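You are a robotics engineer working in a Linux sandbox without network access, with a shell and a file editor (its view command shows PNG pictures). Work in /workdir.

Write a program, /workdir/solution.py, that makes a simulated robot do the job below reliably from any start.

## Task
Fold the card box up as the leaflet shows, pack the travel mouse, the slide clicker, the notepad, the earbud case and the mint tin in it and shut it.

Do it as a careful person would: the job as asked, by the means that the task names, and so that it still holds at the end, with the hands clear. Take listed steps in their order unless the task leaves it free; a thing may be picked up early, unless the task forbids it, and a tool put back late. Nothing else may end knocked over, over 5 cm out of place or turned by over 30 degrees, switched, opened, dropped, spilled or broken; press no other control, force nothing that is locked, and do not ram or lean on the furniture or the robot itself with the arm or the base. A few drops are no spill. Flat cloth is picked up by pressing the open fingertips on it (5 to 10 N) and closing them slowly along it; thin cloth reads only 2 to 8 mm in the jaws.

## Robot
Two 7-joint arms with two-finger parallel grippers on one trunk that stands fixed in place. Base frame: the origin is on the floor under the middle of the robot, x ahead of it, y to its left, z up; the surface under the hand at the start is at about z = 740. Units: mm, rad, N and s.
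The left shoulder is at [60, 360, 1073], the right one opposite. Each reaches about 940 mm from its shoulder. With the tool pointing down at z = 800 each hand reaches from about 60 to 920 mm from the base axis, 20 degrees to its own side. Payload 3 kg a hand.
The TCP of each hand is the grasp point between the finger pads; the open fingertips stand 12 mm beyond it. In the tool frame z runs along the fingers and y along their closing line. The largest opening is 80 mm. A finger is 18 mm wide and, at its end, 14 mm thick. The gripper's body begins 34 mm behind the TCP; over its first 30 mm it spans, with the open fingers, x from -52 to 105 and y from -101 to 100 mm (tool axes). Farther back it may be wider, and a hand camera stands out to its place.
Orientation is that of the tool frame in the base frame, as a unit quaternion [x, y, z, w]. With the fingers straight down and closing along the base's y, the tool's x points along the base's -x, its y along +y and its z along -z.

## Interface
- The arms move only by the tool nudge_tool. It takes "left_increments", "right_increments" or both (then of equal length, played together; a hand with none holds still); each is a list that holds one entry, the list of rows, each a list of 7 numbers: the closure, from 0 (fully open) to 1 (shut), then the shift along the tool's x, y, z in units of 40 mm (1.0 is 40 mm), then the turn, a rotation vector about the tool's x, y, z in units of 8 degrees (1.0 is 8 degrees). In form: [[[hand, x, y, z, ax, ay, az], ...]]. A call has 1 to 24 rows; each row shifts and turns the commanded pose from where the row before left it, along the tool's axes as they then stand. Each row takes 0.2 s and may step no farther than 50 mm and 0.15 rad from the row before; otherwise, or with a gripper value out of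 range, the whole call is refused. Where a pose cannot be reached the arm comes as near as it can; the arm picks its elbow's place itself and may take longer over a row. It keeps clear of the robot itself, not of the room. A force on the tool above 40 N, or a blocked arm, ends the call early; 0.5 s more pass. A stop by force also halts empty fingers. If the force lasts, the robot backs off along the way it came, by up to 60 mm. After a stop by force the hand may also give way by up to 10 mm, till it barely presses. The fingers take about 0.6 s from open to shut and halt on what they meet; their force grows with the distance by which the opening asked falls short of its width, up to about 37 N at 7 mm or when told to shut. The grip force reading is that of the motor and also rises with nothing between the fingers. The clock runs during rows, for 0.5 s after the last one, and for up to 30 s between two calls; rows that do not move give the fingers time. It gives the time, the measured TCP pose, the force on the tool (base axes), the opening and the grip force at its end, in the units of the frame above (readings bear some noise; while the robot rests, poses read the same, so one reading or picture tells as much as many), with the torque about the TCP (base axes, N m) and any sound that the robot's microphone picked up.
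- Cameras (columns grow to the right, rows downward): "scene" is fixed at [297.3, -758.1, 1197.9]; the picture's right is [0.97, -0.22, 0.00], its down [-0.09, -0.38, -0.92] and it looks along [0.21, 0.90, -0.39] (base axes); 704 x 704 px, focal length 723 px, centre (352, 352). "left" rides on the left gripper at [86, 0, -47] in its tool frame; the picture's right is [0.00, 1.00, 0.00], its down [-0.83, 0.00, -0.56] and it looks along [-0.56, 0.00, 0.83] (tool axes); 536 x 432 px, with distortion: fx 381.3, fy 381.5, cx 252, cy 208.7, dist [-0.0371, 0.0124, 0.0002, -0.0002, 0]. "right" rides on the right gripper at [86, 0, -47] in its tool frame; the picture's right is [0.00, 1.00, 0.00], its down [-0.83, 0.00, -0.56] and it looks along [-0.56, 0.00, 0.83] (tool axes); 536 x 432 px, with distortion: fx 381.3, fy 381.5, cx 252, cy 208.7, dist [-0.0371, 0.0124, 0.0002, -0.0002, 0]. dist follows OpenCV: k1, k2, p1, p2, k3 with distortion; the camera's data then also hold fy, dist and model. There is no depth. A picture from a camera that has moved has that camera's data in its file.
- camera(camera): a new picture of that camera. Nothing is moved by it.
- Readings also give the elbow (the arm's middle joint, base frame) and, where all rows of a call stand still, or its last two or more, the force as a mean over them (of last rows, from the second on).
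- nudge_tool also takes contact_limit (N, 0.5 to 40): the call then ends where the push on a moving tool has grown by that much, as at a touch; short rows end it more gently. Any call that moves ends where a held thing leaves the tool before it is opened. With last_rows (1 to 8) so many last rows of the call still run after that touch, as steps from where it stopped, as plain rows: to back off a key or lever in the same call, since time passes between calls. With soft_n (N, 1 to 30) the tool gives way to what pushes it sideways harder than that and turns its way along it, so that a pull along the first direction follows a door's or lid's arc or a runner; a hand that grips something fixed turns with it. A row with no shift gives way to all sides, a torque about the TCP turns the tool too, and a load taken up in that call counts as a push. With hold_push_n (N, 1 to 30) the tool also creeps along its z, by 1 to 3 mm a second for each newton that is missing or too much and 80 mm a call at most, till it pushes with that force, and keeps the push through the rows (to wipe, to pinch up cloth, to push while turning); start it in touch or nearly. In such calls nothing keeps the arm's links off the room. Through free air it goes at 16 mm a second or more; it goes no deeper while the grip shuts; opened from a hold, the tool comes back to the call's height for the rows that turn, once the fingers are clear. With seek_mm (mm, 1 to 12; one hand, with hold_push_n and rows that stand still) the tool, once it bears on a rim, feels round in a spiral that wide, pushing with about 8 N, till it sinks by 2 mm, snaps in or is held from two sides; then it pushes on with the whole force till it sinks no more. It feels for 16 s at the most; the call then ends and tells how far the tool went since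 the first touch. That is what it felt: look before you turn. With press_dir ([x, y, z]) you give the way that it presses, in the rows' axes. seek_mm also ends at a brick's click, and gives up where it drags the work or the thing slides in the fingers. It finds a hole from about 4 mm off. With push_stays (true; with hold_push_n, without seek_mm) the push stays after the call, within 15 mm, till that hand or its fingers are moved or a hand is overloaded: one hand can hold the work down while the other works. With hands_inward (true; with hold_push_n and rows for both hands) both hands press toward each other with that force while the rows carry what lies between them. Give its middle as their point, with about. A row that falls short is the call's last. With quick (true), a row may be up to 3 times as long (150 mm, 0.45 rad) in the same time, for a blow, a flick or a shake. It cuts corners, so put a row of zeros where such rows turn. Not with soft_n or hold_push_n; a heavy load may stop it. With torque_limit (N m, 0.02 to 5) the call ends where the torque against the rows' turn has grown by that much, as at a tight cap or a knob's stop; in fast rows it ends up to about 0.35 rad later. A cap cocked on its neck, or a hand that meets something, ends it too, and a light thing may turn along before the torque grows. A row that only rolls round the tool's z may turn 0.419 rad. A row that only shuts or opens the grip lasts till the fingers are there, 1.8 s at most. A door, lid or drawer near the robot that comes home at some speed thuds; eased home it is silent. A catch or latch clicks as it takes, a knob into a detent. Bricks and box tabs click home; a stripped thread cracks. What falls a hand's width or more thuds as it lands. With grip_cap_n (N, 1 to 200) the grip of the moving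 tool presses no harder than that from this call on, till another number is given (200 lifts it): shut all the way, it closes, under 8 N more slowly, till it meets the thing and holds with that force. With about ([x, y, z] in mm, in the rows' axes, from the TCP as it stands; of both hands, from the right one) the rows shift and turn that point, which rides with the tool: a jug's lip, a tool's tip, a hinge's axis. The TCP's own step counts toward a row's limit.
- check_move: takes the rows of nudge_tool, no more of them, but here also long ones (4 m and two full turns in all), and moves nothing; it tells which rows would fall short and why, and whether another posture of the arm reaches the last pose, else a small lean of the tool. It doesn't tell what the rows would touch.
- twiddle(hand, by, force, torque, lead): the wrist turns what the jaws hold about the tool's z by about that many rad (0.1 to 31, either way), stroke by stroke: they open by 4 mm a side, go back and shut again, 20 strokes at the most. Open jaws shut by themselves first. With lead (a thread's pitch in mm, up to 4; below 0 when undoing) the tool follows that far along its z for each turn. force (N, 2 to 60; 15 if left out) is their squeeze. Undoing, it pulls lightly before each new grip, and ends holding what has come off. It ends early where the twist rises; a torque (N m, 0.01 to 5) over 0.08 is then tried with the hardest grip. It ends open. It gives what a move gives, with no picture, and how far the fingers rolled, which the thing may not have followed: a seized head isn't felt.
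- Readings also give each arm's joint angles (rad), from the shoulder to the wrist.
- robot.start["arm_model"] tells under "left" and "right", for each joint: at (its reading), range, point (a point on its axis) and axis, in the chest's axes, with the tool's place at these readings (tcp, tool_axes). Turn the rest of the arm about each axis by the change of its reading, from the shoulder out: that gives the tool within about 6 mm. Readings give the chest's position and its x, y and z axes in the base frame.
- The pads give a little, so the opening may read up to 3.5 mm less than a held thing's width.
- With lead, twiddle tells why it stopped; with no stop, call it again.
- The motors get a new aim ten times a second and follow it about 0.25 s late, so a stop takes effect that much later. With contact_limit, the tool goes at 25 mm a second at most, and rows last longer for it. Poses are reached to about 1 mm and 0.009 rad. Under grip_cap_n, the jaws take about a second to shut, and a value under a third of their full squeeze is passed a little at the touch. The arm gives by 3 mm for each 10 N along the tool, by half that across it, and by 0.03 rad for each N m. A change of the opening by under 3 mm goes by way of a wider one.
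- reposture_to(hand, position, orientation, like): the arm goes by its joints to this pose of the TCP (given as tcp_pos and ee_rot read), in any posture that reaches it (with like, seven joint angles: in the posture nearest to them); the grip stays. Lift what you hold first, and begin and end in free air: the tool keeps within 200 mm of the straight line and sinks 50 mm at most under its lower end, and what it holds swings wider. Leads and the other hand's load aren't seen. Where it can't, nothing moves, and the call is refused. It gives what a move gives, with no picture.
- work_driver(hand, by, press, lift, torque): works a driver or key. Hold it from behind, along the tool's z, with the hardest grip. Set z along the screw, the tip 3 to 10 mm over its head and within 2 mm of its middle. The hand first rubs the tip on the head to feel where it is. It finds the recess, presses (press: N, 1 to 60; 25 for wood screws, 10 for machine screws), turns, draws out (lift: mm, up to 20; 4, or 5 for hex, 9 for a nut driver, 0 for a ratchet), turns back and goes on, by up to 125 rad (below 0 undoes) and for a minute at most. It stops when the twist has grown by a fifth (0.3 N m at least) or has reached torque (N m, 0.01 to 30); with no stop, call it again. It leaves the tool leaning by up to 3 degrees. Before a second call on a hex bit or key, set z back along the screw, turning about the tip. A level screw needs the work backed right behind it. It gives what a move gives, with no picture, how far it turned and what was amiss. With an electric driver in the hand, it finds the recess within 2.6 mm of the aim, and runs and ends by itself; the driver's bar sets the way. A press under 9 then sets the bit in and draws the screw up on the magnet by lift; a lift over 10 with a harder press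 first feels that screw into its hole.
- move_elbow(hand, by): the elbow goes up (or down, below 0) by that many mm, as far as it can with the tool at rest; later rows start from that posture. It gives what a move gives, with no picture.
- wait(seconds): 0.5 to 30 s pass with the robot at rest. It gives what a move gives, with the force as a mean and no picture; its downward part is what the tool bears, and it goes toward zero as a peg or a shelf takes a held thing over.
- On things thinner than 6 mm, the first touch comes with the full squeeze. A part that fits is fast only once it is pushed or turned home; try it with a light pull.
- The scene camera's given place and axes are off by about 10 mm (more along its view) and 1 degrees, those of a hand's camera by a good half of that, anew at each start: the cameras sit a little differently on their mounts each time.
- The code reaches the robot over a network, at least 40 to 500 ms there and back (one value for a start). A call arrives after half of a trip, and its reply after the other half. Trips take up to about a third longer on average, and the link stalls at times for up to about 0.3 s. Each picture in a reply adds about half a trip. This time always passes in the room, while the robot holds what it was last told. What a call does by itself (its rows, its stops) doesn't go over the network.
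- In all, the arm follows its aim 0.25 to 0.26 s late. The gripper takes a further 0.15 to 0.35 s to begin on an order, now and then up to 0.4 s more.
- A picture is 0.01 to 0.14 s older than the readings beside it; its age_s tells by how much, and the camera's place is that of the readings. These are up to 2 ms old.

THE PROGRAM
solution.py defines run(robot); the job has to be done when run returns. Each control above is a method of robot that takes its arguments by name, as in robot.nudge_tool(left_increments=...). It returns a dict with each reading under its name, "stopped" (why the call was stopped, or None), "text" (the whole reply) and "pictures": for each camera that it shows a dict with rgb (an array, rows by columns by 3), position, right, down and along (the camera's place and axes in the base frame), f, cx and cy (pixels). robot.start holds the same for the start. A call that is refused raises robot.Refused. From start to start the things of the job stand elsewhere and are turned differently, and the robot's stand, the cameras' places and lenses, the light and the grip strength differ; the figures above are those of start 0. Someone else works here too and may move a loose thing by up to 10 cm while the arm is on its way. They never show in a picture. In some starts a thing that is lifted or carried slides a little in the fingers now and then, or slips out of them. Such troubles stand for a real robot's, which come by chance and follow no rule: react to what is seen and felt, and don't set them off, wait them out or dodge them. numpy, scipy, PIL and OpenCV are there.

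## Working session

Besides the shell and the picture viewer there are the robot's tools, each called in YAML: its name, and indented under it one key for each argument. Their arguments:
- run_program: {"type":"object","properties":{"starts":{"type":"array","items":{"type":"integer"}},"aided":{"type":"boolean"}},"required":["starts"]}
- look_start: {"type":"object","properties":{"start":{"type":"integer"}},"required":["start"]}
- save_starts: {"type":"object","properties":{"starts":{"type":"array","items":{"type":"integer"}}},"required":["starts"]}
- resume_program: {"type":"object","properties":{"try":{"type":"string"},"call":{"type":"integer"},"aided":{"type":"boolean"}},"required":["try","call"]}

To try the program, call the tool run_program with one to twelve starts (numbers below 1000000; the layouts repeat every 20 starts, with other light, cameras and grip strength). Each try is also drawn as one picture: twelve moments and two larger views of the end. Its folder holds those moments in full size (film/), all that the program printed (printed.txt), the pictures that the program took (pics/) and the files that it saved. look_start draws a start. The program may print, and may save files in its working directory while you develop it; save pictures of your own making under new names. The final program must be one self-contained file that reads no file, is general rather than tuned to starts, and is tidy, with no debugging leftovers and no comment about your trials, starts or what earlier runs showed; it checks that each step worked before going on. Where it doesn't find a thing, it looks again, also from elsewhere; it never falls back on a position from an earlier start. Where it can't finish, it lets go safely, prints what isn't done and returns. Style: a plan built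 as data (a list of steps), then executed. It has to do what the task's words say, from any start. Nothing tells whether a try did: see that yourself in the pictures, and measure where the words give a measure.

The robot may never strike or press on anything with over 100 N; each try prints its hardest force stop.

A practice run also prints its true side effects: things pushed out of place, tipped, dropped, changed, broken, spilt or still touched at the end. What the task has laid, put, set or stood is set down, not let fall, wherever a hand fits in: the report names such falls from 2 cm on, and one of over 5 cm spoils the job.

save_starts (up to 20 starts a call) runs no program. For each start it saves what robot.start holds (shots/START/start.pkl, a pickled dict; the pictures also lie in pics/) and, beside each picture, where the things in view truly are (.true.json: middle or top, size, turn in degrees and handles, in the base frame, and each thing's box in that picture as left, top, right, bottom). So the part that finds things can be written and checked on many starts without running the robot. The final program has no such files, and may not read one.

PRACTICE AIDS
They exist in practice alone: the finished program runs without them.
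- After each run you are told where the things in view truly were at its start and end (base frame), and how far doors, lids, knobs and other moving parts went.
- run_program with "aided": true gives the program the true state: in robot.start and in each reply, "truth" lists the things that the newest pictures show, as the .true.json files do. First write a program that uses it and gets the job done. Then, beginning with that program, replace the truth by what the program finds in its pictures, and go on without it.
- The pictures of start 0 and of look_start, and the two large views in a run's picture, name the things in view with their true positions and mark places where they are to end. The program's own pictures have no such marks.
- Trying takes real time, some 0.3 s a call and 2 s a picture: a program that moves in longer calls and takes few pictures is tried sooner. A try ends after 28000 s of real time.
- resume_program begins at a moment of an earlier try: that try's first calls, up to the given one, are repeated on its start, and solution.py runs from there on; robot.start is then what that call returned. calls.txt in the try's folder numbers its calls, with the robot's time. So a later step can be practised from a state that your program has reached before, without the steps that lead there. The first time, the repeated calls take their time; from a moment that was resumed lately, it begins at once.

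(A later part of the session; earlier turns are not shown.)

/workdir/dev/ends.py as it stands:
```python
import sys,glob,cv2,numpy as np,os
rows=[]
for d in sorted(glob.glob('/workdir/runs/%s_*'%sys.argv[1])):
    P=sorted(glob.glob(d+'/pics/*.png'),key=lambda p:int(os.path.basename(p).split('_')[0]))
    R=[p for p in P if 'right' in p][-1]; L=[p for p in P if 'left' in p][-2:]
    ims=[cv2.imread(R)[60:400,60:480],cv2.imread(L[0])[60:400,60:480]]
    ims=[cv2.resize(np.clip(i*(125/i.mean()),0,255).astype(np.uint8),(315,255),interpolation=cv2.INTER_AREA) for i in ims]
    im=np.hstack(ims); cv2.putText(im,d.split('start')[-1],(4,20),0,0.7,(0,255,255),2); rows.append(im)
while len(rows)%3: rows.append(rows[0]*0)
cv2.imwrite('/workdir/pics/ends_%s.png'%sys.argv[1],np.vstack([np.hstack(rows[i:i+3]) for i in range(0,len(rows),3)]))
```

```bash
cd /workdir && cat src/d_fold.py
```

```text
# ---------------------------------------------------------------- moving the box

def fingertips(job, arm, Y, height):
    """The pose with both open fingertips at that height over the box's middle line."""
    return job.box.frame.pose(vec(0, Y, height + TIP), downward(-90 * arm.sign), OPEN)


@contextmanager
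def held_down(job, arm, first_pose, Y, height=CARD, force=11):
    """Take an arm to its first pose, while the other holds the box down with its open fingertips."""
    holder = job.other(arm)
    for hand in (job.left, job.right):
        hand.travel(first_pose if hand is arm else fingertips(job, holder, Y, height + 25), LOW)
    pin(job, holder, Y, height, force)
    yield
    holder.shift(UP * 45)


def pin(job, arm, Y, height=CARD, force=24):
    """Bring the open fingertips down on the card."""
    arm.go(fingertips(job, arm, Y, height + 3))
    arm.go(fingertips(job, arm, Y, height - 5.5), step=2.5, rest=2)
    arm.press(force, 10)
    if arm.force[2] < 4:
        raise Hitch('the fingertips have not met the card')


def carry(job, station, *arms):
    """Move the box along the table with the hands that hold it."""
    grasps = {arm: job.box.frame.local_pose(arm.aim) for arm in arms}
    start, ways = job.box.state[:3].copy(), {arm: [] for arm in arms}
    for share in (0.05, 0.2, 0.5, 0.8, 0.95, 1):
        job.box.state[:3] = start + (station - start) * share
        for arm, grasp in grasps.items():
            ways[arm].append(job.box.frame.pose(*grasp))
    job.rig.play(ways, step=12, turn=3, rest=1)


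def tip(job, arm, axis, pivot, *angles):
    """Tip the box, which this hand holds level, about a line; returns the frame of the tipped box."""
    grasp = job.box.frame.local_pose(arm.aim)
    frames = [job.box.frame.tipped(axis, pivot, angle) for angle in angles]
    arm.go(*(frame.pose(*grasp) for frame in frames), step=15, turn=4, rest=1)
    return frames[-1]


def hold_wall(job, arm, name):
    """Pinch a standing wall from above."""
    place, heading, height = {'near side': ((-96.5, -55), 90, 41), 'far side': ((96.5, 25), -90, 41),
                              'front wall': ((0, -78.5), 0, 38)}[name]
    pose = job.box.frame.pose(vec(*place, height), downward(heading), 40)
    arm.travel(pose._replace(p=pose.p + UP * 45))
    arm.go(pose, step=15)
    arm.grip(0, grip_cap_n=20 if name == 'front wall' else 200)
    if not 1.2 < arm.gap < 13:
        raise Hitch(f'the {name} is not between the fingers')


def let_go(arm, gap=40.0):
    arm.grip(gap, grip_cap_n=200)
    arm.shift(-arm.aim.R[:, 2] * 45)


def bring(job, station, wall):
    """Move the box to a station, unless it is there, with the right hand on one of its walls."""
    if abs(job.box.state[0] - station[0]) > 12 or not job.is_at(station, 20):
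        job.park(job.left)
        hold_wall(job, job.right, wall)
        carry(job, station, job.right)
        let_go(job.right)
        job.see_box()


def slide_blank(job):
    """Draw the flat blank square to the table's edge, till its near side overhangs it; it lags behind the fingertips."""
    spots = {job.left: 215, job.right: -110}

    def on_card(arm, height):
        return job.box.frame.pose(vec(0, spots[arm], height + EDGE_TIP), downward(-90 * arm.sign) @ rot(EY, DRAG_LEAN), 0)

    for _ in range(8):
        job.see_box()
        if job.is_at(job.station(112, 200), 4):
            return
        for arm in spots:
            arm.travel(on_card(arm, 25))
        job.rig.play({arm: [on_card(arm, 10)] for arm in spots})
        job.rig.play({arm: [on_card(arm, 0)] for arm in spots}, step=2.5, rest=3)
        for arm in spots:
            arm.press(16, 8)
        if job.blank_views:
            gauge_table(job, np.mean([arm.pos[2] for arm in spots]) - EDGE_TIP - CARD + 0.3)
        x, y, yaw = job.box.state[:3]
        aside = job.station(112, 214)
        with suppress(Hitch):
            if y < aside[1] and not job.is_at(aside, 15):
                carry(job, vec(x - 8, aside[1], yaw), *spots)
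                carry(job, aside, *spots)
            carry(job, job.station(112, 200), *spots)
        job.rig.play({arm: [Pose(arm.aim.p + UP * 40, arm.aim.R)] for arm in spots})
    raise Hitch('the blank does not follow the fingertips')


def gauge_table(job, height):
    """Take the table's height as felt, and fit the cameras' mounts again."""
    job.table = height
    for shape in (job.box, *job.things.values(), *job.rolls):
        shape.state[3] = height
    job.edge.origin[2] = job.leaflet.origin[2] = height
    blank = Box(0, 0, height)
    blank.state[:3] = job.blank_place
    blank.fit(job.blank_views, np.r_[20, 20, 5, 0, np.zeros(len(FOLD))], (6, 4, 3), calibrate=True)
    job.blank_views = []


# ---------------------------------------------------------------- flaps

HANDLES = {                     # where a flap's crease is worked, and the side to which the camera is turned
    'near side': (vec(-96.5, -60), -EY), 'far side': (vec(96.5, 10), EY),
    'front wall': (vec(0, -81.5), -EX), 'inner wall': (vec(15, -137.4), -EX),
    'near wing': (vec(-92.5, 215), EY), 'far wing': (vec(92.5, 215), EY), 'lid flap': (vec(0, 283), -EX),
}


class Crease:
    """Poses at a flap, by their place out from its crease and up, and by the hand's lean toward the box."""

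    def __init__(self, frame, name):
        self.frame, self.name = frame, name
        self.hinge, self.camera_side = HANDLES[name]
        self.out, self.length = PANELS[name].out, PANELS[name].length

    def at(self, out, up, lean, gap=None):
        R = rot(np.cross(self.out, UP), lean) @ tool(-UP, self.camera_side)
        return self.frame.pose(self.hinge + self.out * out + UP * up, R, gap)

    def on(self, radius, angle, push=0):
        """The jaws round the flap, that far from the crease, with the flap at that angle."""
        return self.at(radius * cosd(angle), CARD / 2 + radius * sind(angle) - push, angle - 90)

    def ledge(self, out, up, lean, gap):
        """The top of the outer finger's pad at this place."""
        return self.at(out - cosd(lean) * gap / 2 + 6 * sind(lean), up - sind(lean) * gap / 2 - 6 * cosd(lean), lean, gap)

    def hook(self, arm, low, high, lean, gap):
        """Bring the top of the outer pad under the flap's edge, and lift it."""
        beside, under = self.length + 14, self.length - 9
        arm.travel(self.ledge(beside, low + 60, lean * (self.name != 'near wing'), gap), LOW)
        arm.go(self.ledge(beside, low, lean, gap), step=15)
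        arm.go(self.ledge(under, low, lean, gap), self.ledge(under, high, lean, gap), step=8)

    def clasp(self, arm):
        arm.grip(0, grip_cap_n=200)
        if not 1.2 < arm.gap < 6:
            raise Hitch(f'the {self.name} is not between the fingers')

    def seat(self, arm):
        """Lower the held flap till its crease bears on the table; returns the height of the TCP over the crease."""
        if not arm.shift(-UP * 45, step=5, contact_limit=7):
            raise Hitch(f'the {self.name} has not come down on the table')
        return self.frame.local(arm.pos)[2] - CARD / 2


def stand_flap(job, arm, name, lean, station=None):
    """Set down the flap that the hand holds, turn it upright, take the box to a station, and let go."""
    crease = Crease(job.box.frame, name)
    radius = crease.seat(arm) / cosd(lean)
    offset = (crease.frame.local(arm.pos) - crease.hinge) @ crease.out + radius * sind(lean)
    job.box.state[:2] += (crease.frame.axes @ crease.out)[:2] * offset
    crease.frame = job.box.frame
    arm.go(*(crease.on(radius, angle, 3) for angle in np.linspace(90 + lean, 94, 4)), rest=6)
    arm.go(crease.on(radius, 90, -1))
    if station is not None:
        carry(job, station, arm)
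    let_go(arm, 50)
    job.box[name] = 50
    job.box.state[:2] -= (job.box.frame.axes @ crease.out)[:2] * 10


def lift_near_side(job):
    """Take the near side by its edge, where it overhangs the table, and stand it up."""
    slide_blank(job)
    job.park(job.left)
    crease = Crease(job.box.frame, 'near side')
    crease.hook(job.right, -2.5, 36, -17, OPEN)
    crease.clasp(job.right)
    stand_flap(job, job.right, 'near side', -17, job.station(108, 200, 400) - EX * 10)


def lift_far_side(job):
    """Tip the box over the table's edge by its near side, so that the left hand gets under the far side."""
    job.park(job.left)
    hold_wall(job, job.right, 'near side')
    carry(job, job.station(62, 200), job.right)
    tip(job, job.right, EY, vec(-62, 0), -4, -8, -11.5)
    crease = Crease(job.box.frame, 'far side')
    crease.hook(job.left, 26, 36, -17, 60)
    job.right.grip(70)
    crease.clasp(job.left)
    job.right.go(Pose(job.right.aim.p + vec(0, -60, 50), job.box.frame.axes @ downward(90)))
    job.park(job.right)
    stand_flap(job, job.left, 'far side', -17, job.station(118, 200))


def make_room(job, name):
    """Swing the left elbow aside before the hand goes to the near wing, if that is close to the shoulder."""
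    if name == 'near wing' and job.box.state[0] < 510:
        job.left.reposture(job.left.aim, swung=True)


def set_square(job, name, side, held_at):
    """Push a raised flap past its place with the shut fingertips, till it stands square by itself."""
    arm, panel = getattr(job, side), PANELS[name]
    hinge = panel.crease + EY * 40 * arm.sign * (panel.parent == 'floor')

    def corner(out, up):
        return job.box.frame.pose(hinge + panel.out * (out + 14) + UP * (up + TIP), downward(-90 * arm.sign), 0)

    def against(angle, off=0):
        """The fingers' side at the flap's edge or, once that is upright, their corner on its back."""
        radius, under = (panel.length, 12) if angle < 90 else (panel.length - 12, 0)
        return corner(radius * cosd(angle) + CARD / 2 * sind(angle) + off,
                      CARD / 2 * (1 - cosd(angle)) + radius * sind(angle) - under)

    start, top = np.clip(job.box[name], 30, 89), 160 + 4 * min(job.hitches, 2)
    make_room(job, name)
    with held_down(job, arm, corner(panel.length * cosd(start) + 11, 75), *held_at):
        arm.go(against(start, 10), step=15)
        arm.go(*map(against, np.linspace(start, top, 12)), step=8)
        job.rig.wait(6)
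        arm.go(*map(against, np.linspace(top, 100, 6)[1:]), corner(14, 38), corner(14, 80), step=12)
    job.box[name] = 87


def turn_ear(job, name, side, held_at):
    """Pinch an ear and turn it inward past its place, so that it stays there."""
    arm, (sx, sy) = getattr(job, side), np.sign(PANELS[name].crease[:2])
    bring(job, job.station(116, 200, 432 if arm is job.left and sx < 0 else 398), 'near side')

    def held(angle, flip, gap=None, height=38):
        along = vec(-sx * sind(angle), sy * cosd(angle))
        return job.box.frame.pose(vec(sx * 97.5, sy * 79.8, height) + along * 43, tool(-UP, along * flip), gap)

    flip = min((1, -1), key=lambda flip: abs(arm.twist(held(75, flip))))
    start = job.box[name]
    with held_down(job, arm, held(start, flip, 40, 80), *held_at):
        arm.go(held(start, flip), step=15)
        arm.grip(0, grip_cap_n=200)
        if not 1.2 < arm.gap < 6:
            raise Hitch(f'the {name} is not between the fingers')
        arm.go(*(held(angle, flip) for angle in np.linspace(start, 151, 21)[1:]))
        job.rig.wait(3)
        arm.go(*(held(angle, flip) for angle in np.linspace(151, 88, 9)[1:]), rest=1)
        let_go(arm, 30)
    job.box[name] = 85


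# ---------------------------------------------------------------- the front

def inner_crease(wall, inner):
    """Where the inner wall's crease is, out from the front crease and up, with both walls at these angles."""
    top = (wall + inner) / 2
    return np.array([49.9 * cosd(wall) + 6 * cosd(top), CARD / 2 + 49.9 * sind(wall) + 6 * sind(top)])


def lift_front(job):
    """Tip the box by its far side, take the inner wall by its edge and raise the front with it."""
    left, right = job.left, job.right
    job.park(left)
    job.see_things()
    job.park(right)
    hold_wall(job, left, 'far side')
    carry(job, job.station(141, 285), left)
    crease = Crease(tip(job, left, EY, vec(-130, 0), -6, -12, -17), 'inner wall')
    crease.hook(right, -10, 6, -25, 74)
    left.grip(60)
    crease.clasp(right)
    left.shift(UP * 45)
    job.park(left)
    crease.frame = job.box.frame
    right.go(crease.at(0, 50, 0), step=8, turn=4, rest=1)
    radius = crease.seat(right) - 3
    carry(job, job.station(122, 155), right)
    job.box['wall top'], job.box['inner wall'] = 22, 66
    left.travel(fingertips(job, left, 262, 30))
    pin(job, left, 262)
    crease = Crease(job.box.frame, 'front wall')
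    crease.hinge = crease.hinge + EX * crease.frame.local(right.pos)[0]

    def held(wall, inner, push=0):
        out, up = inner_crease(wall, inner) + radius * np.array([cosd(inner), sind(inner)])
        return crease.at(out, up - push, inner - 90)

    right.go(*(held(wall, 90 + max(wall - 20, 0) / 2, 2) for wall in (10, 20, 30, 40, 50, 60, 70, 80, 88, 96)), rest=14)
    right.go(*(held(*angles) for angles in ((80, 120), (70, 112), (60, 104), (52, 96))), rest=1)
    let_go(right, 30)
    left.shift(UP * 45)
    job.box['front wall'], job.box['wall top'], job.box['inner wall'] = 50, 11, 33


def turn_down(job, arm):
    """Bring the front wall upright and the inner wall over the ears and down, till both are between the fingers."""
    crease = Crease(job.box.frame, 'front wall')
    start, bend = job.box['front wall'], job.box['wall top'] + job.box['inner wall']

    def rolling(wall, inner, lean, gap=None, off=0):
        """The inner fingertip on the inner wall's back; with no gap given, the outer one at the front wall."""
        off += CARD / 2 + max(0, 14 * sind(180 + lean - inner))
        touch = inner_crease(wall, inner) + turned((24 if bend > 58 and inner < 160 else 32, -off), inner)
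        gap = gap or (2.5 - touch[0]) / cosd(lean)
        return crease.at(*touch + turned((gap / 2, TIP), lean), lean, gap)

    def raising(wall, lean, gap=OPEN, aside=0):
        """The outer fingertip on the front wall's back, and the inner one high over the inner wall."""
        touch = (aside, CARD / 2) + turned((38, -2.5 - max(0, 12 * sind(90 + lean - wall))), wall)
        return crease.at(*touch + turned((-gap / 2, TIP), lean), lean, gap)

    if bend < 72:
        way = [rolling(*pose) for pose in ((50, 95, -10, 62, 14), (50, 102, -10, 62), (61, 115, -15, 62), (72, 135, -20, 62),
                                           (82, 155, -25, 62), (85, 168, -25, 62))]
    else:                                       # an inner wall that is bent so far would not draw the front wall up
        way = [raising(*pose) for pose in ((start, -20, OPEN, 12), (start, -20), (72, -28), (90, -35), (90, -35, 60))]
    arm.travel(way[0]._replace(p=way[0].p + UP * 45), LOW)
    arm.go(way[0], step=15)
    arm.go(*way[1:], step=10, rest=1)
    if bend >= 72:
        for p in ((90,-35,52),(90,-35,45),(90,-30,43)): arm.go(raising(*p), step=5, rest=3)
    for inner, lean in ((180, -25), (200, -22), (220, -15), (238, -8), (254, 0)):
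        arm.go(rolling(90, inner, lean), step=5, rest=2, jams=1)
    arm.go(rolling(90, 270, 0)._replace(gap=0), step=5, rest=3, jams=1)
    for _ in range(4):
        if arm.gap > 11:
            job.rig.wait(2)
    if not 6 < arm.gap < 12:
        raise Hitch('the inner wall has not turned down')


def roll_front(job):
    """Roll the inner wall into the box, and press its tabs home with the palm."""
    left, right = job.left, job.right
    left.travel(fingertips(job, left, 240, 30))
    pin(job, left, 240)
    left.go(left.aim, rest=3, hold_push_n=24, push_stays=True)
    turn_down(job, right)
    job.rig.sounds.clear()
    for gap in (7.5, 6, 4):                     # a squeeze lines the tabs up with their slots, but its friction holds them back
        right.grip(4 * CARD, rest=1)
        right.grip(gap, rest=2)
        for _ in range(4):                      # the creases give way slowly under a steady push
            clicked = any('click' in sound for sound in job.rig.sounds)
            right.press(35, 34)
            job.rig.wait(6)
            if clicked:
                break
        right.shift(UP * 10, step=4)
        if any('click' in sound for sound in job.rig.sounds):
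            break
    right.grip(36)
    right.shift(UP * 70)
    left.shift(UP * 45)
    for name in ('front wall', 'wall top', 'inner wall', 'near side', 'far side', 'near front ear', 'far front ear'):
        job.box[name] = 90


# ---------------------------------------------------------------- the lid

def pitch(job, station, angle):
    """Take the box to a station by its front wall and tip its lid up; returns the hand's level pose."""
    job.park(job.left)
    hold_wall(job, job.right, 'front wall')
    carry(job, station, job.right)
    level = job.right.aim
    tip(job, job.right, EX, vec(0, -83), angle / 2, angle)
    return level


def lift_lid_flap(job, name):
    """Tip the lid up, take one of its wings or its flap by the edge, and stand it up."""
    station = job.station(110, 145) if name == 'far wing' else job.station(126, 145, 437 if name == 'lid flap' else 525)
    corners = station * (1, 1, 0) + np.array([(98, -83, 0), (95, 280, 0)]) @ job.edge.axes.T
    station[0] -= max(job.leaflet.local(corners)[:, 0].max() + 12, 0)
    level = pitch(job, station, 8 if name == 'lid flap' else 11)
    make_room(job, name)
    crease = Crease(job.box.frame, name)
    crease.hook(job.left, 25, 34, -20, OPEN)
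    job.right.go(level, turn=4, rest=1)
    job.right.grip(70, grip_cap_n=200)
    crease.clasp(job.left)
    job.right.shift(UP * 45)
    stand_flap(job, job.left, name, -20)


def slanted(job, Y, height, tilt):
    """The open fingertips at this place, pointing toward +Y by `tilt`, with the camera on top."""
    along = vec(0, sind(tilt), -cosd(tilt))
    return job.box.frame.pose(vec(0, Y, height) - TIP * along, tool(along, np.sign(tilt) * EY), OPEN)


def behind_lid(job, wall, lid, distance, tilt=60):
    """The open fingertips on the lid's outside, that far from its crease, with the back wall and the lid at these angles."""
    along, inward = vec(0, cosd(wall + lid), sind(wall + lid)), vec(0, -sind(wall + lid), cosd(wall + lid))
    touch = vec(0, 81.3 + 49.2 * cosd(wall), CARD / 2 + 49.2 * sind(wall)) + along * distance - inward * CARD / 2
    upper = vec(0, -cosd(tilt), sind(tilt))
    _, Y, height = touch - FINGER * np.tanh(8 * inward @ upper) * upper
    return slanted(job, Y, height, -tilt)


def lift_back(job):
    """Get under the lid and raise it with the back wall, so that both stay half up."""
    left, right = job.left, job.right
    level = pitch(job, job.station(max(112, 400 - job.edge.origin[0]), 145), 13)
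    left.travel(slanted(job, 345, 100, -60))
    left.go(*(slanted(job, *place, -60) for place in ((345, 33), (262, 33), (262, 48))), step=15)
    right.go(level, turn=4, rest=1)
    left.go(*(behind_lid(job, 0.86 * a, 0.14 * a, np.interp(a, (25, 60), (140, 128))) for a in range(25, 106, 10)),
            step=20, rest=1)
    job.rig.wait(10)
    left.go(*(behind_lid(job, a, 0, 128) for a in (85, 70, 55, 40, 32)), step=20, rest=1)
    left.shift(job.box.frame.axes @ vec(0, 70))
    let_go(right, 36)
    job.box['back wall'] = 40


def on_lid(job, slope, roll, push, distance=3):
    """One fingertip, or with no roll both, on the lid near its crease; the lid is `slope` short of level."""
    along, inward = vec(0, -cosd(slope), sind(slope)), vec(0, -sind(slope), -cosd(slope))
    place = vec(0, 81.3, 50.7 - push) + along * (distance + 47 * sind(roll)) - inward * (TIP + CARD / 2)
    return job.box.frame.pose(place, tool(inward, rot(inward, roll) @ along), OPEN)


def on_flap(job, slope, angle, distance):
    """The upper edge of the fingertips on the lid's flap, that far from its crease, with the flap at that angle."""
    crease, steep = vec(0, 81.3 - 152.5 * cosd(slope), 50.7 + 152.5 * sind(slope)), angle - slope
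    touch = crease - distance * vec(0, cosd(steep), sind(steep)) + CARD / 2 * vec(0, -sind(steep), cosd(steep))
    _, Y, height = touch - FINGER * vec(0, cosd(55), sind(55))
    return slanted(job, Y, height, 55)


def swing_lid(job):
    """Swing the lid over till the back wall stands upright; the right hand keeps the box from sliding."""
    left, right = job.left, job.right
    left.travel(slanted(job, 350, 90, -60))
    right.travel(slanted(job, -120, 36, 55), LOW)
    right.go(slanted(job, -88.5, 36, 55), step=10)
    if job.box['lid'] < 25:
        left.go(behind_lid(job, job.box['back wall'] - 10, 0, 135), step=20)
        left.go(*(behind_lid(job, 0.86 * a, 0.14 * a, np.interp(a, (60, 100), (135, 100))) for a in (45, 60, 75, 90, 100)),
                step=20, rest=2)
        left.go(*(behind_lid(job, 90, lid, 110 - lid, 50) for lid in (20, 30, 40)), step=15, rest=2)
        left.go(on_lid(job, 45, 0, 0, 65), on_lid(job, 42, 20, 0, 35), step=10)
    else:                                       # its crease is bent already and would give first: push at the crease
        left.go(slanted(job, 190, 42, -60), step=20)
        left.go(*(slanted(job, 84 + 49.2 * cosd(wall), 6 + 49.2 * sind(wall), -60) for wall in (45, 60, 75, 90)),
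                step=10, rest=2)
        left.go(on_lid(job, 45, 0, 0), on_lid(job, 42, 20, 0), step=10)
    left.go(on_lid(job, 38, 40, 0), step=10, rest=2)


def shut_lid(job):
    """Swing the lid over, tuck its flap in behind the front wall and press it down."""
    left, right, relief = job.left, job.right, 0.0

    def bearing(slope, push=9):
        """The left hand on the lid; it goes less deep from now on whenever it bears hard."""
        nonlocal relief
        relief += max(np.linalg.norm(left.force) - 26, 0) / 3
        return on_lid(job, slope, 40, push - relief)

    job.see_box('back wall')
    swing_lid(job)
    for slope, push in ((30, 3), (27, 5), (25, 7), (24, 9)):
        left.go(bearing(slope, push), step=4, rest=2)
    right.go(slanted(job, -135, 40, 55), slanted(job, -135, 120, 55), on_flap(job, 22, 0, 42), step=20)
    for slope, angle, distance in ((22, 20, 40), (22, 40, 36), (22, 60, 33), (22, 80, 32), (21, 95, 32), (21, 104, 31),
                                   (18, 105, 26), (15, 105, 20), (12.5, 104, 15)):
        job.rig.play({left: [bearing(slope + 2)], right: [on_flap(job, slope, angle, distance)]}, step=6, rest=2)
    right.shift(job.box.frame.axes @ vec(0, -30), step=8, rest=2)
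    right.shift(job.box.frame.axes @ vec(0, -50, 30))
    for slope in (11, 7, 4):
        left.go(bearing(slope), step=5, rest=3)
    job.rig.wait(3)
    left.shift(UP * 16, step=4)
    left.shift(UP * 100, step=20)
    for name in FOLD:
        job.box[name] = 90


def press_shut(job):
    """Press the lid's front edge down, and then the front wall, so that its tabs sit fully in their slots."""
    arm = job.right
    job.park(job.left)
    arm.travel(fingertips(job, arm, -52, 85))
    arm.go(fingertips(job, arm, -52, 53.5 - 2 * job.hitches), step=4, rest=3, contact_limit=15)
    arm.shift(UP * 12, step=4)
    pin(job, arm, -82, 52.5)
    for _ in range(2):
        arm.press(34, 12)
        job.rig.wait(5)
    arm.shift(UP * 16, step=4)
    arm.shift(UP * 60)
    job.rig.wait(10)
    for name in FOLD:
        job.box[name] = 90
```

```bash
cd /workdir && cat src/a_base.py src/f_plan.py && cat dev/build.py dev/rf.sh
```

```text
"""Fold the card box as its leaflet shows, pack five things in it and shut it.

Lengths are in mm and angles in degrees. The box frame has its origin on the table under the
middle of the box's floor, with Y toward the lid and X away from the robot.
"""
import re
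from collections import namedtuple
from contextlib import contextmanager, suppress
from itertools import product

import cv2
import numpy as np
from scipy.spatial.transform import Rotation

EX, EY, UP = np.eye(3)
TIP = 12.2                      # the fingertips stand this far beyond the TCP
FINGER = 8.5                    # half of a fingertip's width
CARD = 3.0
OPEN = 80.0
LOW = 830.0                     # a hand at this height clears the walls of the box
HIGH = 945.0                    # and at this one the rolls and the half-open lid
LENS = np.array([86.0, 0.0, -47.0])
DRAG_LEAN = 14.0                # fingertips that drag something lean so far, since flat ones judder
EDGE_TIP = 13.9                 # their lowest edge is then this far under the TCP

Pose = namedtuple('Pose', 'p R gap', defaults=(None,))


class Hitch(Exception):
    """A step has not gone as planned."""


class OutOfReach(Hitch):
    """An arm has fallen short of a pose."""


# ---------------------------------------------------------------- geometry

def sind(a):
    return np.sin(np.radians(a))


def cosd(a):
    return np.cos(np.radians(a))


def vec(x, y, z=0.0):
    return np.array([x, y, z], float)


def unit(v):
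    return np.asarray(v, float) / np.linalg.norm(v)


def turned(point, angle):
    """A point of a plane, turned about its origin."""
    return np.array([[cosd(angle), -sind(angle)], [sind(angle), cosd(angle)]]) @ point


def wrap(angle, period=360.0):
    return (angle + period / 2) % period - period / 2


def best_of(options, count=1):
    """The best few options; each begins with its merit."""
    return sorted(options, key=lambda option: -option[0])[:count]


def rot(axis, angle):
    return Rotation.from_rotvec(unit(axis) * np.radians(angle)).as_matrix()


def rotvec(R):
    return Rotation.from_matrix(R).as_rotvec()


def from_rotvec(v):
    return Rotation.from_rotvec(v).as_matrix()


def tool(along, camera_side):
    """Tool axes with the fingers pointing `along` and the camera toward `camera_side`."""
    z = unit(along)
    x = unit(camera_side - z * (camera_side @ z))
    return np.column_stack([x, np.cross(z, x), z])


def downward(heading):
    """Fingers straight down; at heading 0 the camera is toward -x, at 90 toward -y."""
    return rot(UP, heading) @ tool(-UP, -EX)


def viewpoint(eye, heading, tilt):
    """The pose that puts the hand's camera at `eye`; at a tilt of 34 it looks straight down."""
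    R = downward(heading) @ rot(EY, tilt)
    return Pose(eye - R @ LENS, R)


def hand_blocks(gap):
    """Blocks that enclose the fingers, the gripper, its camera and the wrist: low and high corners in the tool frame."""
    half = gap / 2
    return np.array([((-9, half, -10), (9, half + 18, TIP)), ((-9, -half - 18, -10), (9, -half, TIP)),
                     ((-11, -half - 27, -34), (11, half + 27, -10)), ((-32, -102, -105), (32, 102, -34)),
                     ((-52, -30, -125), (108, 30, -34)), ((-46, -46, -260), (46, 46, -105))])


class Frame:
    """A place and three axes in the base frame."""

    def __init__(self, origin, axes):
        self.origin, self.axes = origin, axes

    def point(self, p):
        return self.origin + np.asarray(p, float) @ self.axes.T

    def local(self, p):
        return (p - self.origin) @ self.axes

    def pose(self, p, R, gap=None):
        return Pose(self.point(p), self.axes @ R, gap)

    def local_pose(self, pose):
        return Pose(self.local(pose.p), self.axes.T @ pose.R)

    def tipped(self, axis, pivot, angle):
        Q = rot(axis, angle)
        return Frame(self.point(pivot - Q @ pivot), self.axes @ Q)


# ---------------------------------------------------------------- arms

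class Rig:
    """The robot and its newest readings."""

    def __init__(self, robot):
        self.robot, self.last, self.sounds = robot, robot.start, []
        self.left, self.right = Arm(self, 'left'), Arm(self, 'right')

    def call(self, control, **arguments):
        try:
            reply = getattr(self.robot, control)(**arguments)
        except self.robot.Refused as refusal:
            raise Hitch(f'{control} was refused: {refusal}') from None
        self.last = {**self.last, **reply}
        self.sounds += re.findall(r'heard: (.*)', reply['text'])
        return reply

    def wait(self, seconds):
        self.call('wait', seconds=seconds)

    def play(self, ways, step=45.0, turn=8.0, rest=0, resumes=4, jams=0, laden=False, **options):
        """Take each arm through its poses, all in time; tell whether a touch, or the loss of its load, ended the move.

        The move goes on after as many stops by force on a moving hand as `jams` allows.
        """
        tracks = {arm: [] for arm in ways}
        for poses in zip(*ways.values()):
            starts = [track[-1] if track else arm.aim for arm, track in tracks.items()]
            spins = [rotvec(a.R.T @ b.R) for a, b in zip(starts, poses)]
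            count = int(np.ceil(max(max(1, np.linalg.norm(b.p - a.p) / step, np.degrees(np.linalg.norm(spin)) / turn)
                                    for a, b, spin in zip(starts, poses, spins))))
            for track, a, b, spin in zip(tracks.values(), starts, poses, spins):
                track += [Pose(a.p + (b.p - a.p) * u, a.R @ from_rotvec(spin * u), a.gap if b.gap is None else b.gap)
                          for u in np.arange(1, count + 1) / count]
        for track in tracks.values():
            track += [track[-1]] * rest
        for first in range(0, len(track), 24):
            parts = {arm: track[first:first + 24] for arm, track in tracks.items()}
            pushes = {arm: arm.force[2] for arm in (self.left, self.right) if arm not in ways}
            reply = self.call('nudge_tool', **options,
                              **{arm.side + '_increments': [arm.rows(part)] for arm, part in parts.items()})
            for arm, part in parts.items():
                arm.aim = part[-1]
            stopped, short = reply['stopped'], re.search(r'out of reach.*?row (\d+)', reply['text'])
            if not stopped and not short:
                continue
            idle = pushes if stopped else {}
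            for arm in (*ways, *idle):
                arm.sync()
            if stopped and 'left the tool' in stopped:
                if laden:
                    return True
            elif stopped and not any(f'{arm.side} hand' in stopped for arm in idle):
                if 'contact_limit' in options:
                    return True
                if not jams:
                    raise Hitch(stopped)
                jams -= 1
            row = first + int((re.search(r'row (\d+)', stopped) if stopped else short).group(1))
            if not resumes or row >= len(track) and not stopped:
                if max(np.linalg.norm(arm.pos - track[-1].p) for arm, track in tracks.items()) > 4:
                    raise OutOfReach('a pose is out of reach')
                return False
            for arm, push in idle.items():          # a stop takes the push off a hand that holds the work down
                if push > 6:
                    arm.press(min(push, 24), 12)
            remainder = {arm: track[min(row, len(track) - 1):] for arm, track in tracks.items()}
            return self.play(remainder, step, turn, 0, resumes - 1, jams, laden, **options)
        return False


class Arm:
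    """One arm: its readings, the pose it was last given, and its moves."""

    def __init__(self, rig, side):
        self.rig, self.side = rig, side
        self.sign = 1 if side == 'left' else -1
        self.shoulder = vec(60, 360 * self.sign)
        self.aim = Pose(self.pos, self.ori, OPEN)

    def reading(self, name):
        return np.array(self.rig.last[f'{self.side}_{name}'], float)

    pos = property(lambda self: self.reading('tcp_pos'))
    ori = property(lambda self: Rotation.from_quat(self.reading('ee_rot')).as_matrix())
    gap = property(lambda self: float(self.reading('finger_gap')))
    force = property(lambda self: self.reading('ft_force'))

    def sync(self):
        self.aim = Pose(self.pos, self.ori, self.aim.gap)

    def rows(self, track):
        rows, a = [], self.aim
        for b in track:
            row = [1 - b.gap / OPEN, *(a.R.T @ (b.p - a.p) / 40), *(np.degrees(rotvec(a.R.T @ b.R)) / 8)]
            rows.append([float(v) for v in row])
            a = b
        return rows

    def go(self, *way, **options):
        return self.rig.play({self: way}, **options)

    def shift(self, by, **options):
        return self.go(Pose(self.aim.p + by, self.aim.R), **options)

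    def grip(self, gap, **options):
        self.go(self.aim._replace(gap=gap), **options)

    def middle_heading(self, place):
        """The heading at which the wrist is in the middle of its range; it turns about 160 either way."""
        reach = place - self.shoulder
        return np.degrees(np.arctan2(reach[1], reach[0])) - 45 * self.sign

    def twist(self, pose):
        """How far the wrist is turned from the middle of its range at this pose."""
        x, y, _ = pose.R.T @ (unit((pose.p - self.shoulder) * (1, 1, 0)) - UP)
        return wrap(np.degrees(np.arctan2(-y, -x)) + 45 * self.sign)

    def heading(self, pose):
        """The hand's heading, counted the way round that the wrist can turn."""
        heading = np.degrees(np.arctan2(-pose.R[0, 1] - pose.R[1, 0], pose.R[1, 1] - pose.R[0, 0]))
        near = self.middle_heading(pose.p) + self.twist(pose)
        return near + wrap(heading - near)

    def route(self, goal, height):
        """Up to `height`, across, and down to the goal."""
        here = self.aim
        start = vec(*here.p[:2], max(here.p[2], height))
        end = vec(*goal.p[:2], max(goal.p[2], height))
        h0, h1 = self.heading(here), self.heading(goal)
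        lean0, lean1 = rotvec(downward(h0).T @ here.R), rotvec(downward(h1).T @ goal.R)
        way = [Pose(start, here.R)] if start[2] - here.p[2] > 3 else []
        for u in np.linspace(0, 1, int(abs(h1 - h0) / 30) + 2)[1:]:
            R = downward(h0 + (h1 - h0) * u) @ from_rotvec(lean0 + (lean1 - lean0) * u)
            way.append(Pose(start + (end - start) * u, R, goal.gap))
        return way + [goal] * bool(end[2] - goal.p[2] > 1)

    def travel(self, goal, height=HIGH):
        self.sync()
        if goal.p[2] > HIGH and abs(self.reading('joint angles')[4]) > 2.2:         # the wrist has flipped over
            with suppress(OutOfReach):
                self.shift(UP * max(LOW + 50 - self.pos[2], 0), resumes=0)
            self.reposture(goal)
        self.go(*self.route(goal, height))
        self.sync()
        if goal.p[2] > HIGH and np.any(np.abs(self.reading('joint angles')[[2, 4]]) > (0.25, 1.5)):
            self.reposture(goal)

    def reposture(self, pose, swung=False):
        """Go to a pose with the elbow, which wanders as the hand turns, over the line from the shoulder to the hand.

        With the elbow `swung` inward instead, the hand can come nearer to the shoulder.
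        """
        x, y, _ = pose.p - self.shoulder
        like = np.array([-self.sign * np.arctan2(y, x), 0.2, 0, 2.1, 0, 0.9, np.radians(self.sign * self.twist(pose) - 45)])
        like += swung * np.array([-1.3, -0.7, 1.4, 0.3, 0.5, 0.2, -0.4])
        with suppress(Hitch):
            self.rig.call('reposture_to', hand=self.side, position=pose.p.tolist(),
                          orientation=Rotation.from_matrix(pose.R).as_quat().tolist(), like=like.tolist())
        self.sync()

    def press(self, force, depth):
        """Push down with about that force, going no more than `depth` lower."""
        floor = self.aim.p[2] - depth
        while (missing := force - np.linalg.norm(self.force)) > 2 and self.aim.p[2] > floor:
            self.shift(-UP * np.clip(missing / 4.5, 1, 5), step=2, rest=3)

    def picture(self):
        return self.rig.call('camera', camera=self.side)['pictures'][self.side]


# ---------------------------------------------------------------- the plan

# A step is done when its action has run and its panel, if it names one, is seen folded beyond the least angle.
Step = namedtuple('Step', 'title action arguments panel least', defaults=((), None, None))
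LID, FRONT, WALL_TOP = (245,), (-165,), (-78.5, 52.5, 24)       # where a hand holds the box down
TRIES = 7

PLAN = [
    Step('look over the table', survey),
    Step('raise the near side', lift_near_side, (), 'near side', 30),
    Step('set the near side square', set_square, ('near side', 'right', LID), 'near side', 79),
    Step('raise the far side', lift_far_side, (), 'far side', 30),
    Step('set the far side square', set_square, ('far side', 'left', FRONT), 'far side', 79),
    Step('turn the far back ear in', turn_ear, ('far back ear', 'left', FRONT), 'far back ear', 70),
    Step('turn the far front ear in', turn_ear, ('far front ear', 'right', LID), 'far front ear', 70),
    Step('turn the near front ear in', turn_ear, ('near front ear', 'right', LID), 'near front ear', 70),
    Step('turn the near back ear in', turn_ear, ('near back ear', 'left', FRONT), 'near back ear', 70),
    Step('raise the front wall', lift_front, (), 'front wall', 30),
    Step('roll the inner wall in', roll_front, (), 'front wall', 82),
    Step('raise the far wing', lift_lid_flap, ('far wing',), 'far wing', 30),
    Step('set the far wing square', set_square, ('far wing', 'left', WALL_TOP), 'far wing', 88),
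    Step('raise the near wing', lift_lid_flap, ('near wing',), 'near wing', 30),
    Step('set the near wing square', set_square, ('near wing', 'left', WALL_TOP), 'near wing', 88),
    Step('raise the flap of the lid', lift_lid_flap, ('lid flap',), 'lid flap', 30),
    Step('raise the back wall', lift_back, (), 'back wall', 25),
    Step('pack the travel mouse', pack, ('travel mouse', (-35, -16), 90, (-22, 0))),
    Step('pack the slide clicker', pack, ('slide clicker', (-22, 56), 0, (-9, 0))),
    Step('pack the notepad', pack, ('notepad', (57, 0), 0, (0, 49))),
    Step('pack the earbud case', pack, ('earbud case', (55, -19), 0)),
    Step('pack the mint tin', pack, ('mint tin', (-1, -11), 0)),
    Step('shut the lid', shut_lid, (), 'lid', 74),
    Step('press the lid and the front home', press_shut, (), 'lid', 85),
]


def clear_hands(job):
    """Set down whatever a hand holds, open it and take it away."""
    job.rig.wait(1)
    for arm in (job.right, job.left):
        arm.sync()
        if arm.aim.gap == 0 and arm.gap > 1.2:
            with suppress(Hitch):
                arm.shift(UP * min(job.table + GRIP_HEIGHT - 4 - arm.pos[2], 0), step=4, contact_limit=4)
            with suppress(Hitch):
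                arm.grip(min(arm.gap + (8 if arm.gap > 20 else 30), OPEN), rest=1, grip_cap_n=200)
    for arm in (job.right, job.left):
        if arm.pos[2] < HIGH - 20:
            with suppress(Hitch):
                arm.shift(-arm.aim.R[:, 2] * 50, step=10)
    for arm in (job.right, job.left):
        with suppress(Hitch):
            job.park(arm)


def attempt(job, step):
    """Carry out a step and check it; raises Hitch if it has not worked."""
    step.action(job, *step.arguments)
    if step.panel:
        job.see_box(step.panel)
        if job.box[step.panel] < step.least:
            raise Hitch(f'the {step.panel} stands at only {job.box[step.panel]:.0f} degrees')


def review(job, index):
    """Let go after a hitch, see how things stand, and tell which of the steps up to this one are not done."""
    clear_hands(job)
    step = PLAN[index]
    if index > 0:
        try:
            job.see_box(step.panel)
        except Hitch:                   # the front may have sprung open
            job.see_box('front wall')
            job.see_box(step.panel)
    seen = {step.panel, 'front wall'} - {None}
    fallen = [k for k, other in enumerate(PLAN[:index + 1]) if other.panel in seen and job.box[other.panel] < other.least]
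    return fallen if step.panel else [*fallen, index]


def execute(job, first=0):
    """Work through the plan; returns the steps that are not done."""
    undone, hitches, failed = list(range(first, len(PLAN))), [0] * len(PLAN), False
    while undone and hitches[index := undone[0]] < TRIES:
        try:
            if failed:
                undone[:1], failed = review(job, index), False
            else:
                job.hitches = hitches[index]
                attempt(job, PLAN[index])
                undone.pop(0)
        except Exception as hitch:
            print(f'{PLAN[index].title}: {hitch}')
            hitches[index] += 1
            failed = True
    return [PLAN[index] for index in undone]


def run(robot):
    job = Job(robot)
    undone = execute(job)
    clear_hands(job)
    print('Not done: ' + '; '.join(step.title for step in undone) if undone else 'The box is packed and shut.')
"""build.py [final] [from=RUN:STEP,RUN:STEP] [last=N] [trace=1,2] [retry=1] [extra=file]"""
import sys,glob,pickle,base64,re,os
src=''.join(open(f).read() for f in sorted(glob.glob('/workdir/src/*.py')))
a=dict(x.split('=') if '=' in x else (x,1) for x in sys.argv[1:]); cfg={}
if 'final' not in a:
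    if 'from' in a:
        cfg['moments']=[]
        for item in a['from'].split(','):
            r,k=item.split(':'); d='/workdir/runs/'+r
            if not os.path.isdir(d): d=sorted(glob.glob(d+'*'))[-1]
            st=pickle.load(open(d+'/states.pkl','rb'))[int(k)]
            t=float(re.search(r'^%s .* call %d t=(\d+)'%(k,st['call']),open(d+'/dev.txt').read(),re.M).group(1))
            cfg['moments'].append(dict(state=base64.b64encode(pickle.dumps(st)).decode(),first=int(k),call=st['call'],t=t)); print('resume',d.split('/')[-1],'call',st['call'],'t',t)
    if 'ts' in a:
        for m,t in zip(cfg['moments'],a['ts'].split(',')): m['t']=float(t)
    for k in ('last','retry','below','first','more','fault'):
        if k in a: cfg[k]=int(a[k])
    if 'drops' in a: cfg['drops']=eval(a['drops'])
    for k in ('trace','skip'):
        if k in a: cfg[k]=[int(x) for x in a[k].split(',')]
    src+='\nCFG=%r\n'%cfg+open('/workdir/dev/tail.py').read()
    if 'extra' in a: src+=open(a['extra']).read()
compile(src,'solution.py','exec'); open('/workdir/solution.py','w').write(src)
#!/bin/bash
for r in "$@"; do echo == $r; sed -e 's/ L([^)]*)//' -e 's/box [-0-9,]* //' -e 's/roll_front/rf/' -e 's/^ *//' /workdir/runs/$r/dev.txt | grep -v "pin:9" | cut -c1-130 | head -${N:-50}; done
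```

```bash
cd /workdir && cat src/c_job.py && python3 dev/ends.py 091
```

```text
# ---------------------------------------------------------------- the job

Thing = namedtuple('Thing', 'colour extent radii')      # it is gripped across its first extent
THINGS = {
    'travel mouse': Thing('blue', (54, 89, 28), (25, 36, 14)),
    'slide clicker': Thing('black', (32, 100, 18), (5, 5, 5)),
    'notepad': Thing('yellow', (50, 50, 20), (1, 1, 1)),
    'earbud case': Thing('white', (44, 56, 22), (8, 8, 8)),
    'mint tin': Thing('green', (60, 42, 19), (4, 4, 4)),
}
ROLL = (52, 52, 164), (26, 26, 2)
STAGES = {                      # folds that move together, and the angles at which they may be found
    ('front wall', 'wall top', 'inner wall'): [(0, 0, 0), (0, 10, 35), (50, 11, 33), (66, 23, 93), (90, 90, 90)],
    ('back wall', 'lid', 'lid flap'): [(0, 0, 50), (42, 0, 50), (52, 54, 25), (52, 52, 48), (90, 80, 90), (90, 90, 90)],
}
OVERHEAD = (vec(-25, 0, 370), 0, 30), (vec(0, 120, 400), -90, 20), (vec(-40, 40, 470), 0, 30)     # views of the box
FROM_BEHIND = vec(20, 300, 250), -90, -20
PARKED = {'left': vec(420, 520, 1010), 'right': vec(400, -270, 1020)}


class Job:
    """The arms, and what is known of the table and of all that is on it."""

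    def __init__(self, robot):
        self.rig = Rig(robot)
        self.left, self.right = self.rig.left, self.rig.right
        self.lenses = {'left': Lens(), 'right': Lens()}
        self.table = 740.0
        self.box = self.edge = self.leaflet = None
        self.things, self.rolls = {}, []
        self.packed = {}                # each thing's place in the box
        self.blank_views, self.blank_place = [], None
        self.hitches = 0                # in the present step

    def other(self, arm):
        return self.left if arm is self.right else self.right

    def park(self, arm):
        parked = Pose(PARKED[arm.side], downward(0), OPEN)
        if np.linalg.norm(arm.pos - parked.p) > 20:
            try:
                arm.travel(parked)
            except OutOfReach:                          # the other arm is in the way
                arm.shift(vec(10, 70 * arm.sign, 20))
                arm.travel(parked)

    def view(self, arm):
        hand, other_hand = (Pose(a.pos, a.ori, a.gap) for a in (arm, self.other(arm)))
        return View(arm.picture(), self.lenses[arm.side], hand, other_hand)

    def view_from(self, arm, eye, heading=0, tilt=34):
        """A view from `eye`, or from as near to it as the arm comes."""
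        with suppress(OutOfReach):
            arm.travel(viewpoint(eye, heading, tilt)._replace(gap=OPEN))
        return self.view(arm)

    def view_down(self, eye):
        """The right hand's view down from `eye`; beyond easy reach, a slanting view from nearer by."""
        out = self.right.shoulder[0] + np.sqrt(max(560 ** 2 - (eye[1] - self.right.shoulder[1]) ** 2, 300 ** 2))
        beyond = max(eye[0] - out, 0)
        return self.view_from(self.right, eye - beyond * EX, 0, 34 - np.degrees(np.arctan2(beyond, eye[2] - self.table)))

    def fit_box(self, view, panel=None):
        """Fit the box to a view, with the fold of the named panel left open; tell whether it was found."""
        box = self.box
        folds = next((group for group in STAGES if panel in group[:2]), (panel,) * bool(panel))
        angles = [FOLD[name] for name in folds]
        spread = np.r_[15, 15, 5, 0, np.full(len(FOLD), 2.0)]
        believed = box.state.copy()
        for widely in (False, True):
            start = box.search(view, 150, np.arange(-40, 41, 4.0), 5.0)[0][1] if widely else believed
            fits = []
            for k, stage in enumerate([believed[angles]] + STAGES.get(folds, [0, 50, 88] * len(folds))):
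                box.state = start.copy()
                box.state[angles] = stage
                spread[angles] = 2 if panel == 'lid' and min(stage) > 85 else 25       # a shut lid has no outline of its own
                fit = box.fit([view], spread)
                if fit.share > 0.7 and np.all(fit.doubt[:3] < (1, 1, 0.5)):
                    fits.append((fit.share + 0.03 * (k == 0), box.state))
            box.state = max(fits, key=lambda pair: pair[0], default=(0, believed.copy()))[1]
            if fits:
                if box['front wall'] > 82:              # it stands so only when the inner wall has locked it
                    box['wall top'] = box['inner wall'] = 90
                return True
        return False

    def see_box(self, panel=None, arm=None):
        """Look at the box and measure a panel's fold, if need be from several places; returns the view."""
        arm, ear = arm or self.left, 'ear' in (panel or '').split()
        self.park(self.other(arm))
        middle = self.box.frame.point([0, 60, 0])
        for offset, heading, tilt in OVERHEAD:
            if arm is self.right:
                offset = offset * (1, -1, 1) - 50 * EY
            view = self.view_from(arm, middle + offset, heading * arm.sign, tilt)
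            if self.fit_box(view, None if ear else panel):
                if ear:
                    self.box[panel] = self.box.ear_angle(view, panel)
                elif panel == 'lid' and self.box[panel] > 68:        # its last degrees show only in a low view
                    self.box[panel] = self.box.lid_angle(self.view_from(arm, middle + FROM_BEHIND[0], *FROM_BEHIND[1:]))
                return view
        raise Hitch('the box is not where or as it should be')

    def is_in_box(self, place):
        return bool(np.all(np.abs(self.box.frame.local(place)[:2]) < (92, 78)))

    def loose_things(self):
        return {name: solid for name, solid in self.things.items() if name not in self.packed}

    def is_free(self, place):
        """Whether a thing could lie at this place: on the table, not on the leaflet, and not in or behind the rolls."""
        depth, along, _ = self.leaflet.local(vec(*place))
        return (self.edge.local(vec(*place))[0] > 0 and (depth < 0 or abs(along) > LEAFLET[1] / 2)
                and all(np.hypot(x, max(y, 0)) > 38 for roll in self.rolls for x, y in [place - roll.state[:2]]))

    def could_rest(self, name):
        """A test for the states in which this thing may be found: at a free place, and not within a packed thing."""
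        taken = [self.things[other].state[:2] for other in self.packed if other != name]
        return lambda state: self.is_free(state[:2]) and (
            state[3] > self.table + 12 or all(np.linalg.norm(state[:2] - place) > 22 for place in taken))

    def see_things(self, wanted=None):
        """Find the things that are still to be packed, or at least a wanted one; a doubtful find is looked at from above."""
        best = {name: 0.4 for name in THINGS if name not in self.packed}
        eyes = [self.edge.point(place) for place in ((200, -150, 400), (200, -330, 400), (310, -230, 380), (110, -230, 380),
                                                     (370, -100, 380), (200, -30, 460))]
        if wanted:
            eyes = [self.things[wanted].frame.origin + 380 * UP, *eyes, self.box.frame.point(380 * UP)]
        while eyes and min(best.values()) < 0.8:
            eye = eyes.pop(0)
            view = self.view_down(eye)
            for name in best:
                thing = self.things.get(name, THINGS[name])
                solid = Solid(thing.colour, thing.extent, thing.radii, self.table)
                share = solid.spot(view, [eye], 270, self.could_rest(name))
                if share > best[name] + 0.03:
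                    best[name] = share
                    if share > 0.7:
                        self.things.setdefault(name, solid).state = solid.state
                    if share < 0.8 and np.linalg.norm(solid.state[:2] - eye[:2]) > 50:
                        eyes.insert(0, solid.frame.origin + 380 * UP)
        missing = [name for name in best if best[name] <= 0.7 and wanted in (name, None)]
        if missing:
            raise Hitch('not found: ' + ', '.join(missing))

    def free_from(self):
        """The y beyond which no loose thing lies."""
        return max((solid.frame.point(solid.points)[:, 1].max() for solid in self.loose_things().values()), default=0.0)

    def station(self, out, clear, least_x=0.0):
        """A place for the box (x, y, yaw): that far from the table's edge, and `clear` beyond the loose things."""
        x, y, _ = self.edge.point([out, self.free_from() + clear, 0])
        return vec(max(x, least_x), y, np.degrees(np.arctan2(self.edge.axes[1, 0], self.edge.axes[0, 0])))

    def is_at(self, station, within=6.0):
        return np.all(np.abs(self.box.state[:3] - station) < (within, 3 * within, 3))


def find_rolls(job):
    """The rolls that stand in a row beside the things; the black one, which shows poorly, is between the others."""
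    blue, black, green = (Solid(colour, *ROLL, job.table) for colour in ('blue', 'black', 'green'))
    tiles = [job.edge.point([out, y, 0]) for out in range(60, 400, 80) for y in range(-540, -190, 80)]
    for y in (-330, -430, -240):
        view = job.view_from(job.right, job.edge.point([200, y, 460]))
        found = [roll for roll in (blue, green) if roll.spot(view, tiles, 42) > 0.5]
        if len(found) == 2:
            black.state = (blue.state + green.state) / 2
            return [blue, black, green]
    return found


def survey(job):
    """Find the table's edge, the blank, the leaflet and the rolls, and learn how the cameras sit."""
    right_view = job.view_from(job.right, vec(440, -170, 1200))
    for eye in (vec(440, 250, 1200), vec(520, 150, 1250), vec(420, 380, 1200)):
        left_view = job.view_from(job.left, eye)
        job.box = Box(eye[0] + 50, eye[1] - 50, job.table)
        merit, job.box.state = job.box.search(left_view, 250, np.arange(-60, 61, 4.0), 5.0)[0]
        if merit > 1.0:
            break
    else:
        raise Hitch('the blank was not found')
    job.park(job.right)
    middle = job.box.frame.point([0, 60, 0])
    left_views = [job.view_from(job.left, middle + offset, heading, tilt) for offset, heading, tilt in (
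        (vec(-20, -90, 320), 65, 15), (vec(-150, 30, 250), 0, 5), (vec(0, 130, 320), -90, 15))]
    job.park(job.left)
    right_views = [job.view_from(job.right, middle + offset, heading, tilt) for offset, heading, tilt in (
        (vec(70, -220, 270), 160, 10), (vec(0, -260, 300), 90, 12), (vec(0, -420, 270), 90, 0), (vec(-130, -200, 270), 15, 5))]
    job.blank_views = [left_view, *left_views, *right_views, right_view]
    spread = np.r_[20, 20, 5, 4, np.zeros(len(FOLD))]
    if job.box.fit(job.blank_views, spread, (30, 20, 12, 8, 5, 4, 3, 3), calibrate=True).share < 0.75:
        raise Hitch('the blank was not made out')
    job.table, job.blank_place = job.box.state[3], job.box.state[:3].copy()
    job.edge = find_table_edge([left_view, right_view], job.table)
    job.leaflet = find_leaflet([left_view, right_view, *left_views], job.table, job.edge.origin[0] + 270)
    job.rolls = find_rolls(job)
    job.see_things()
```

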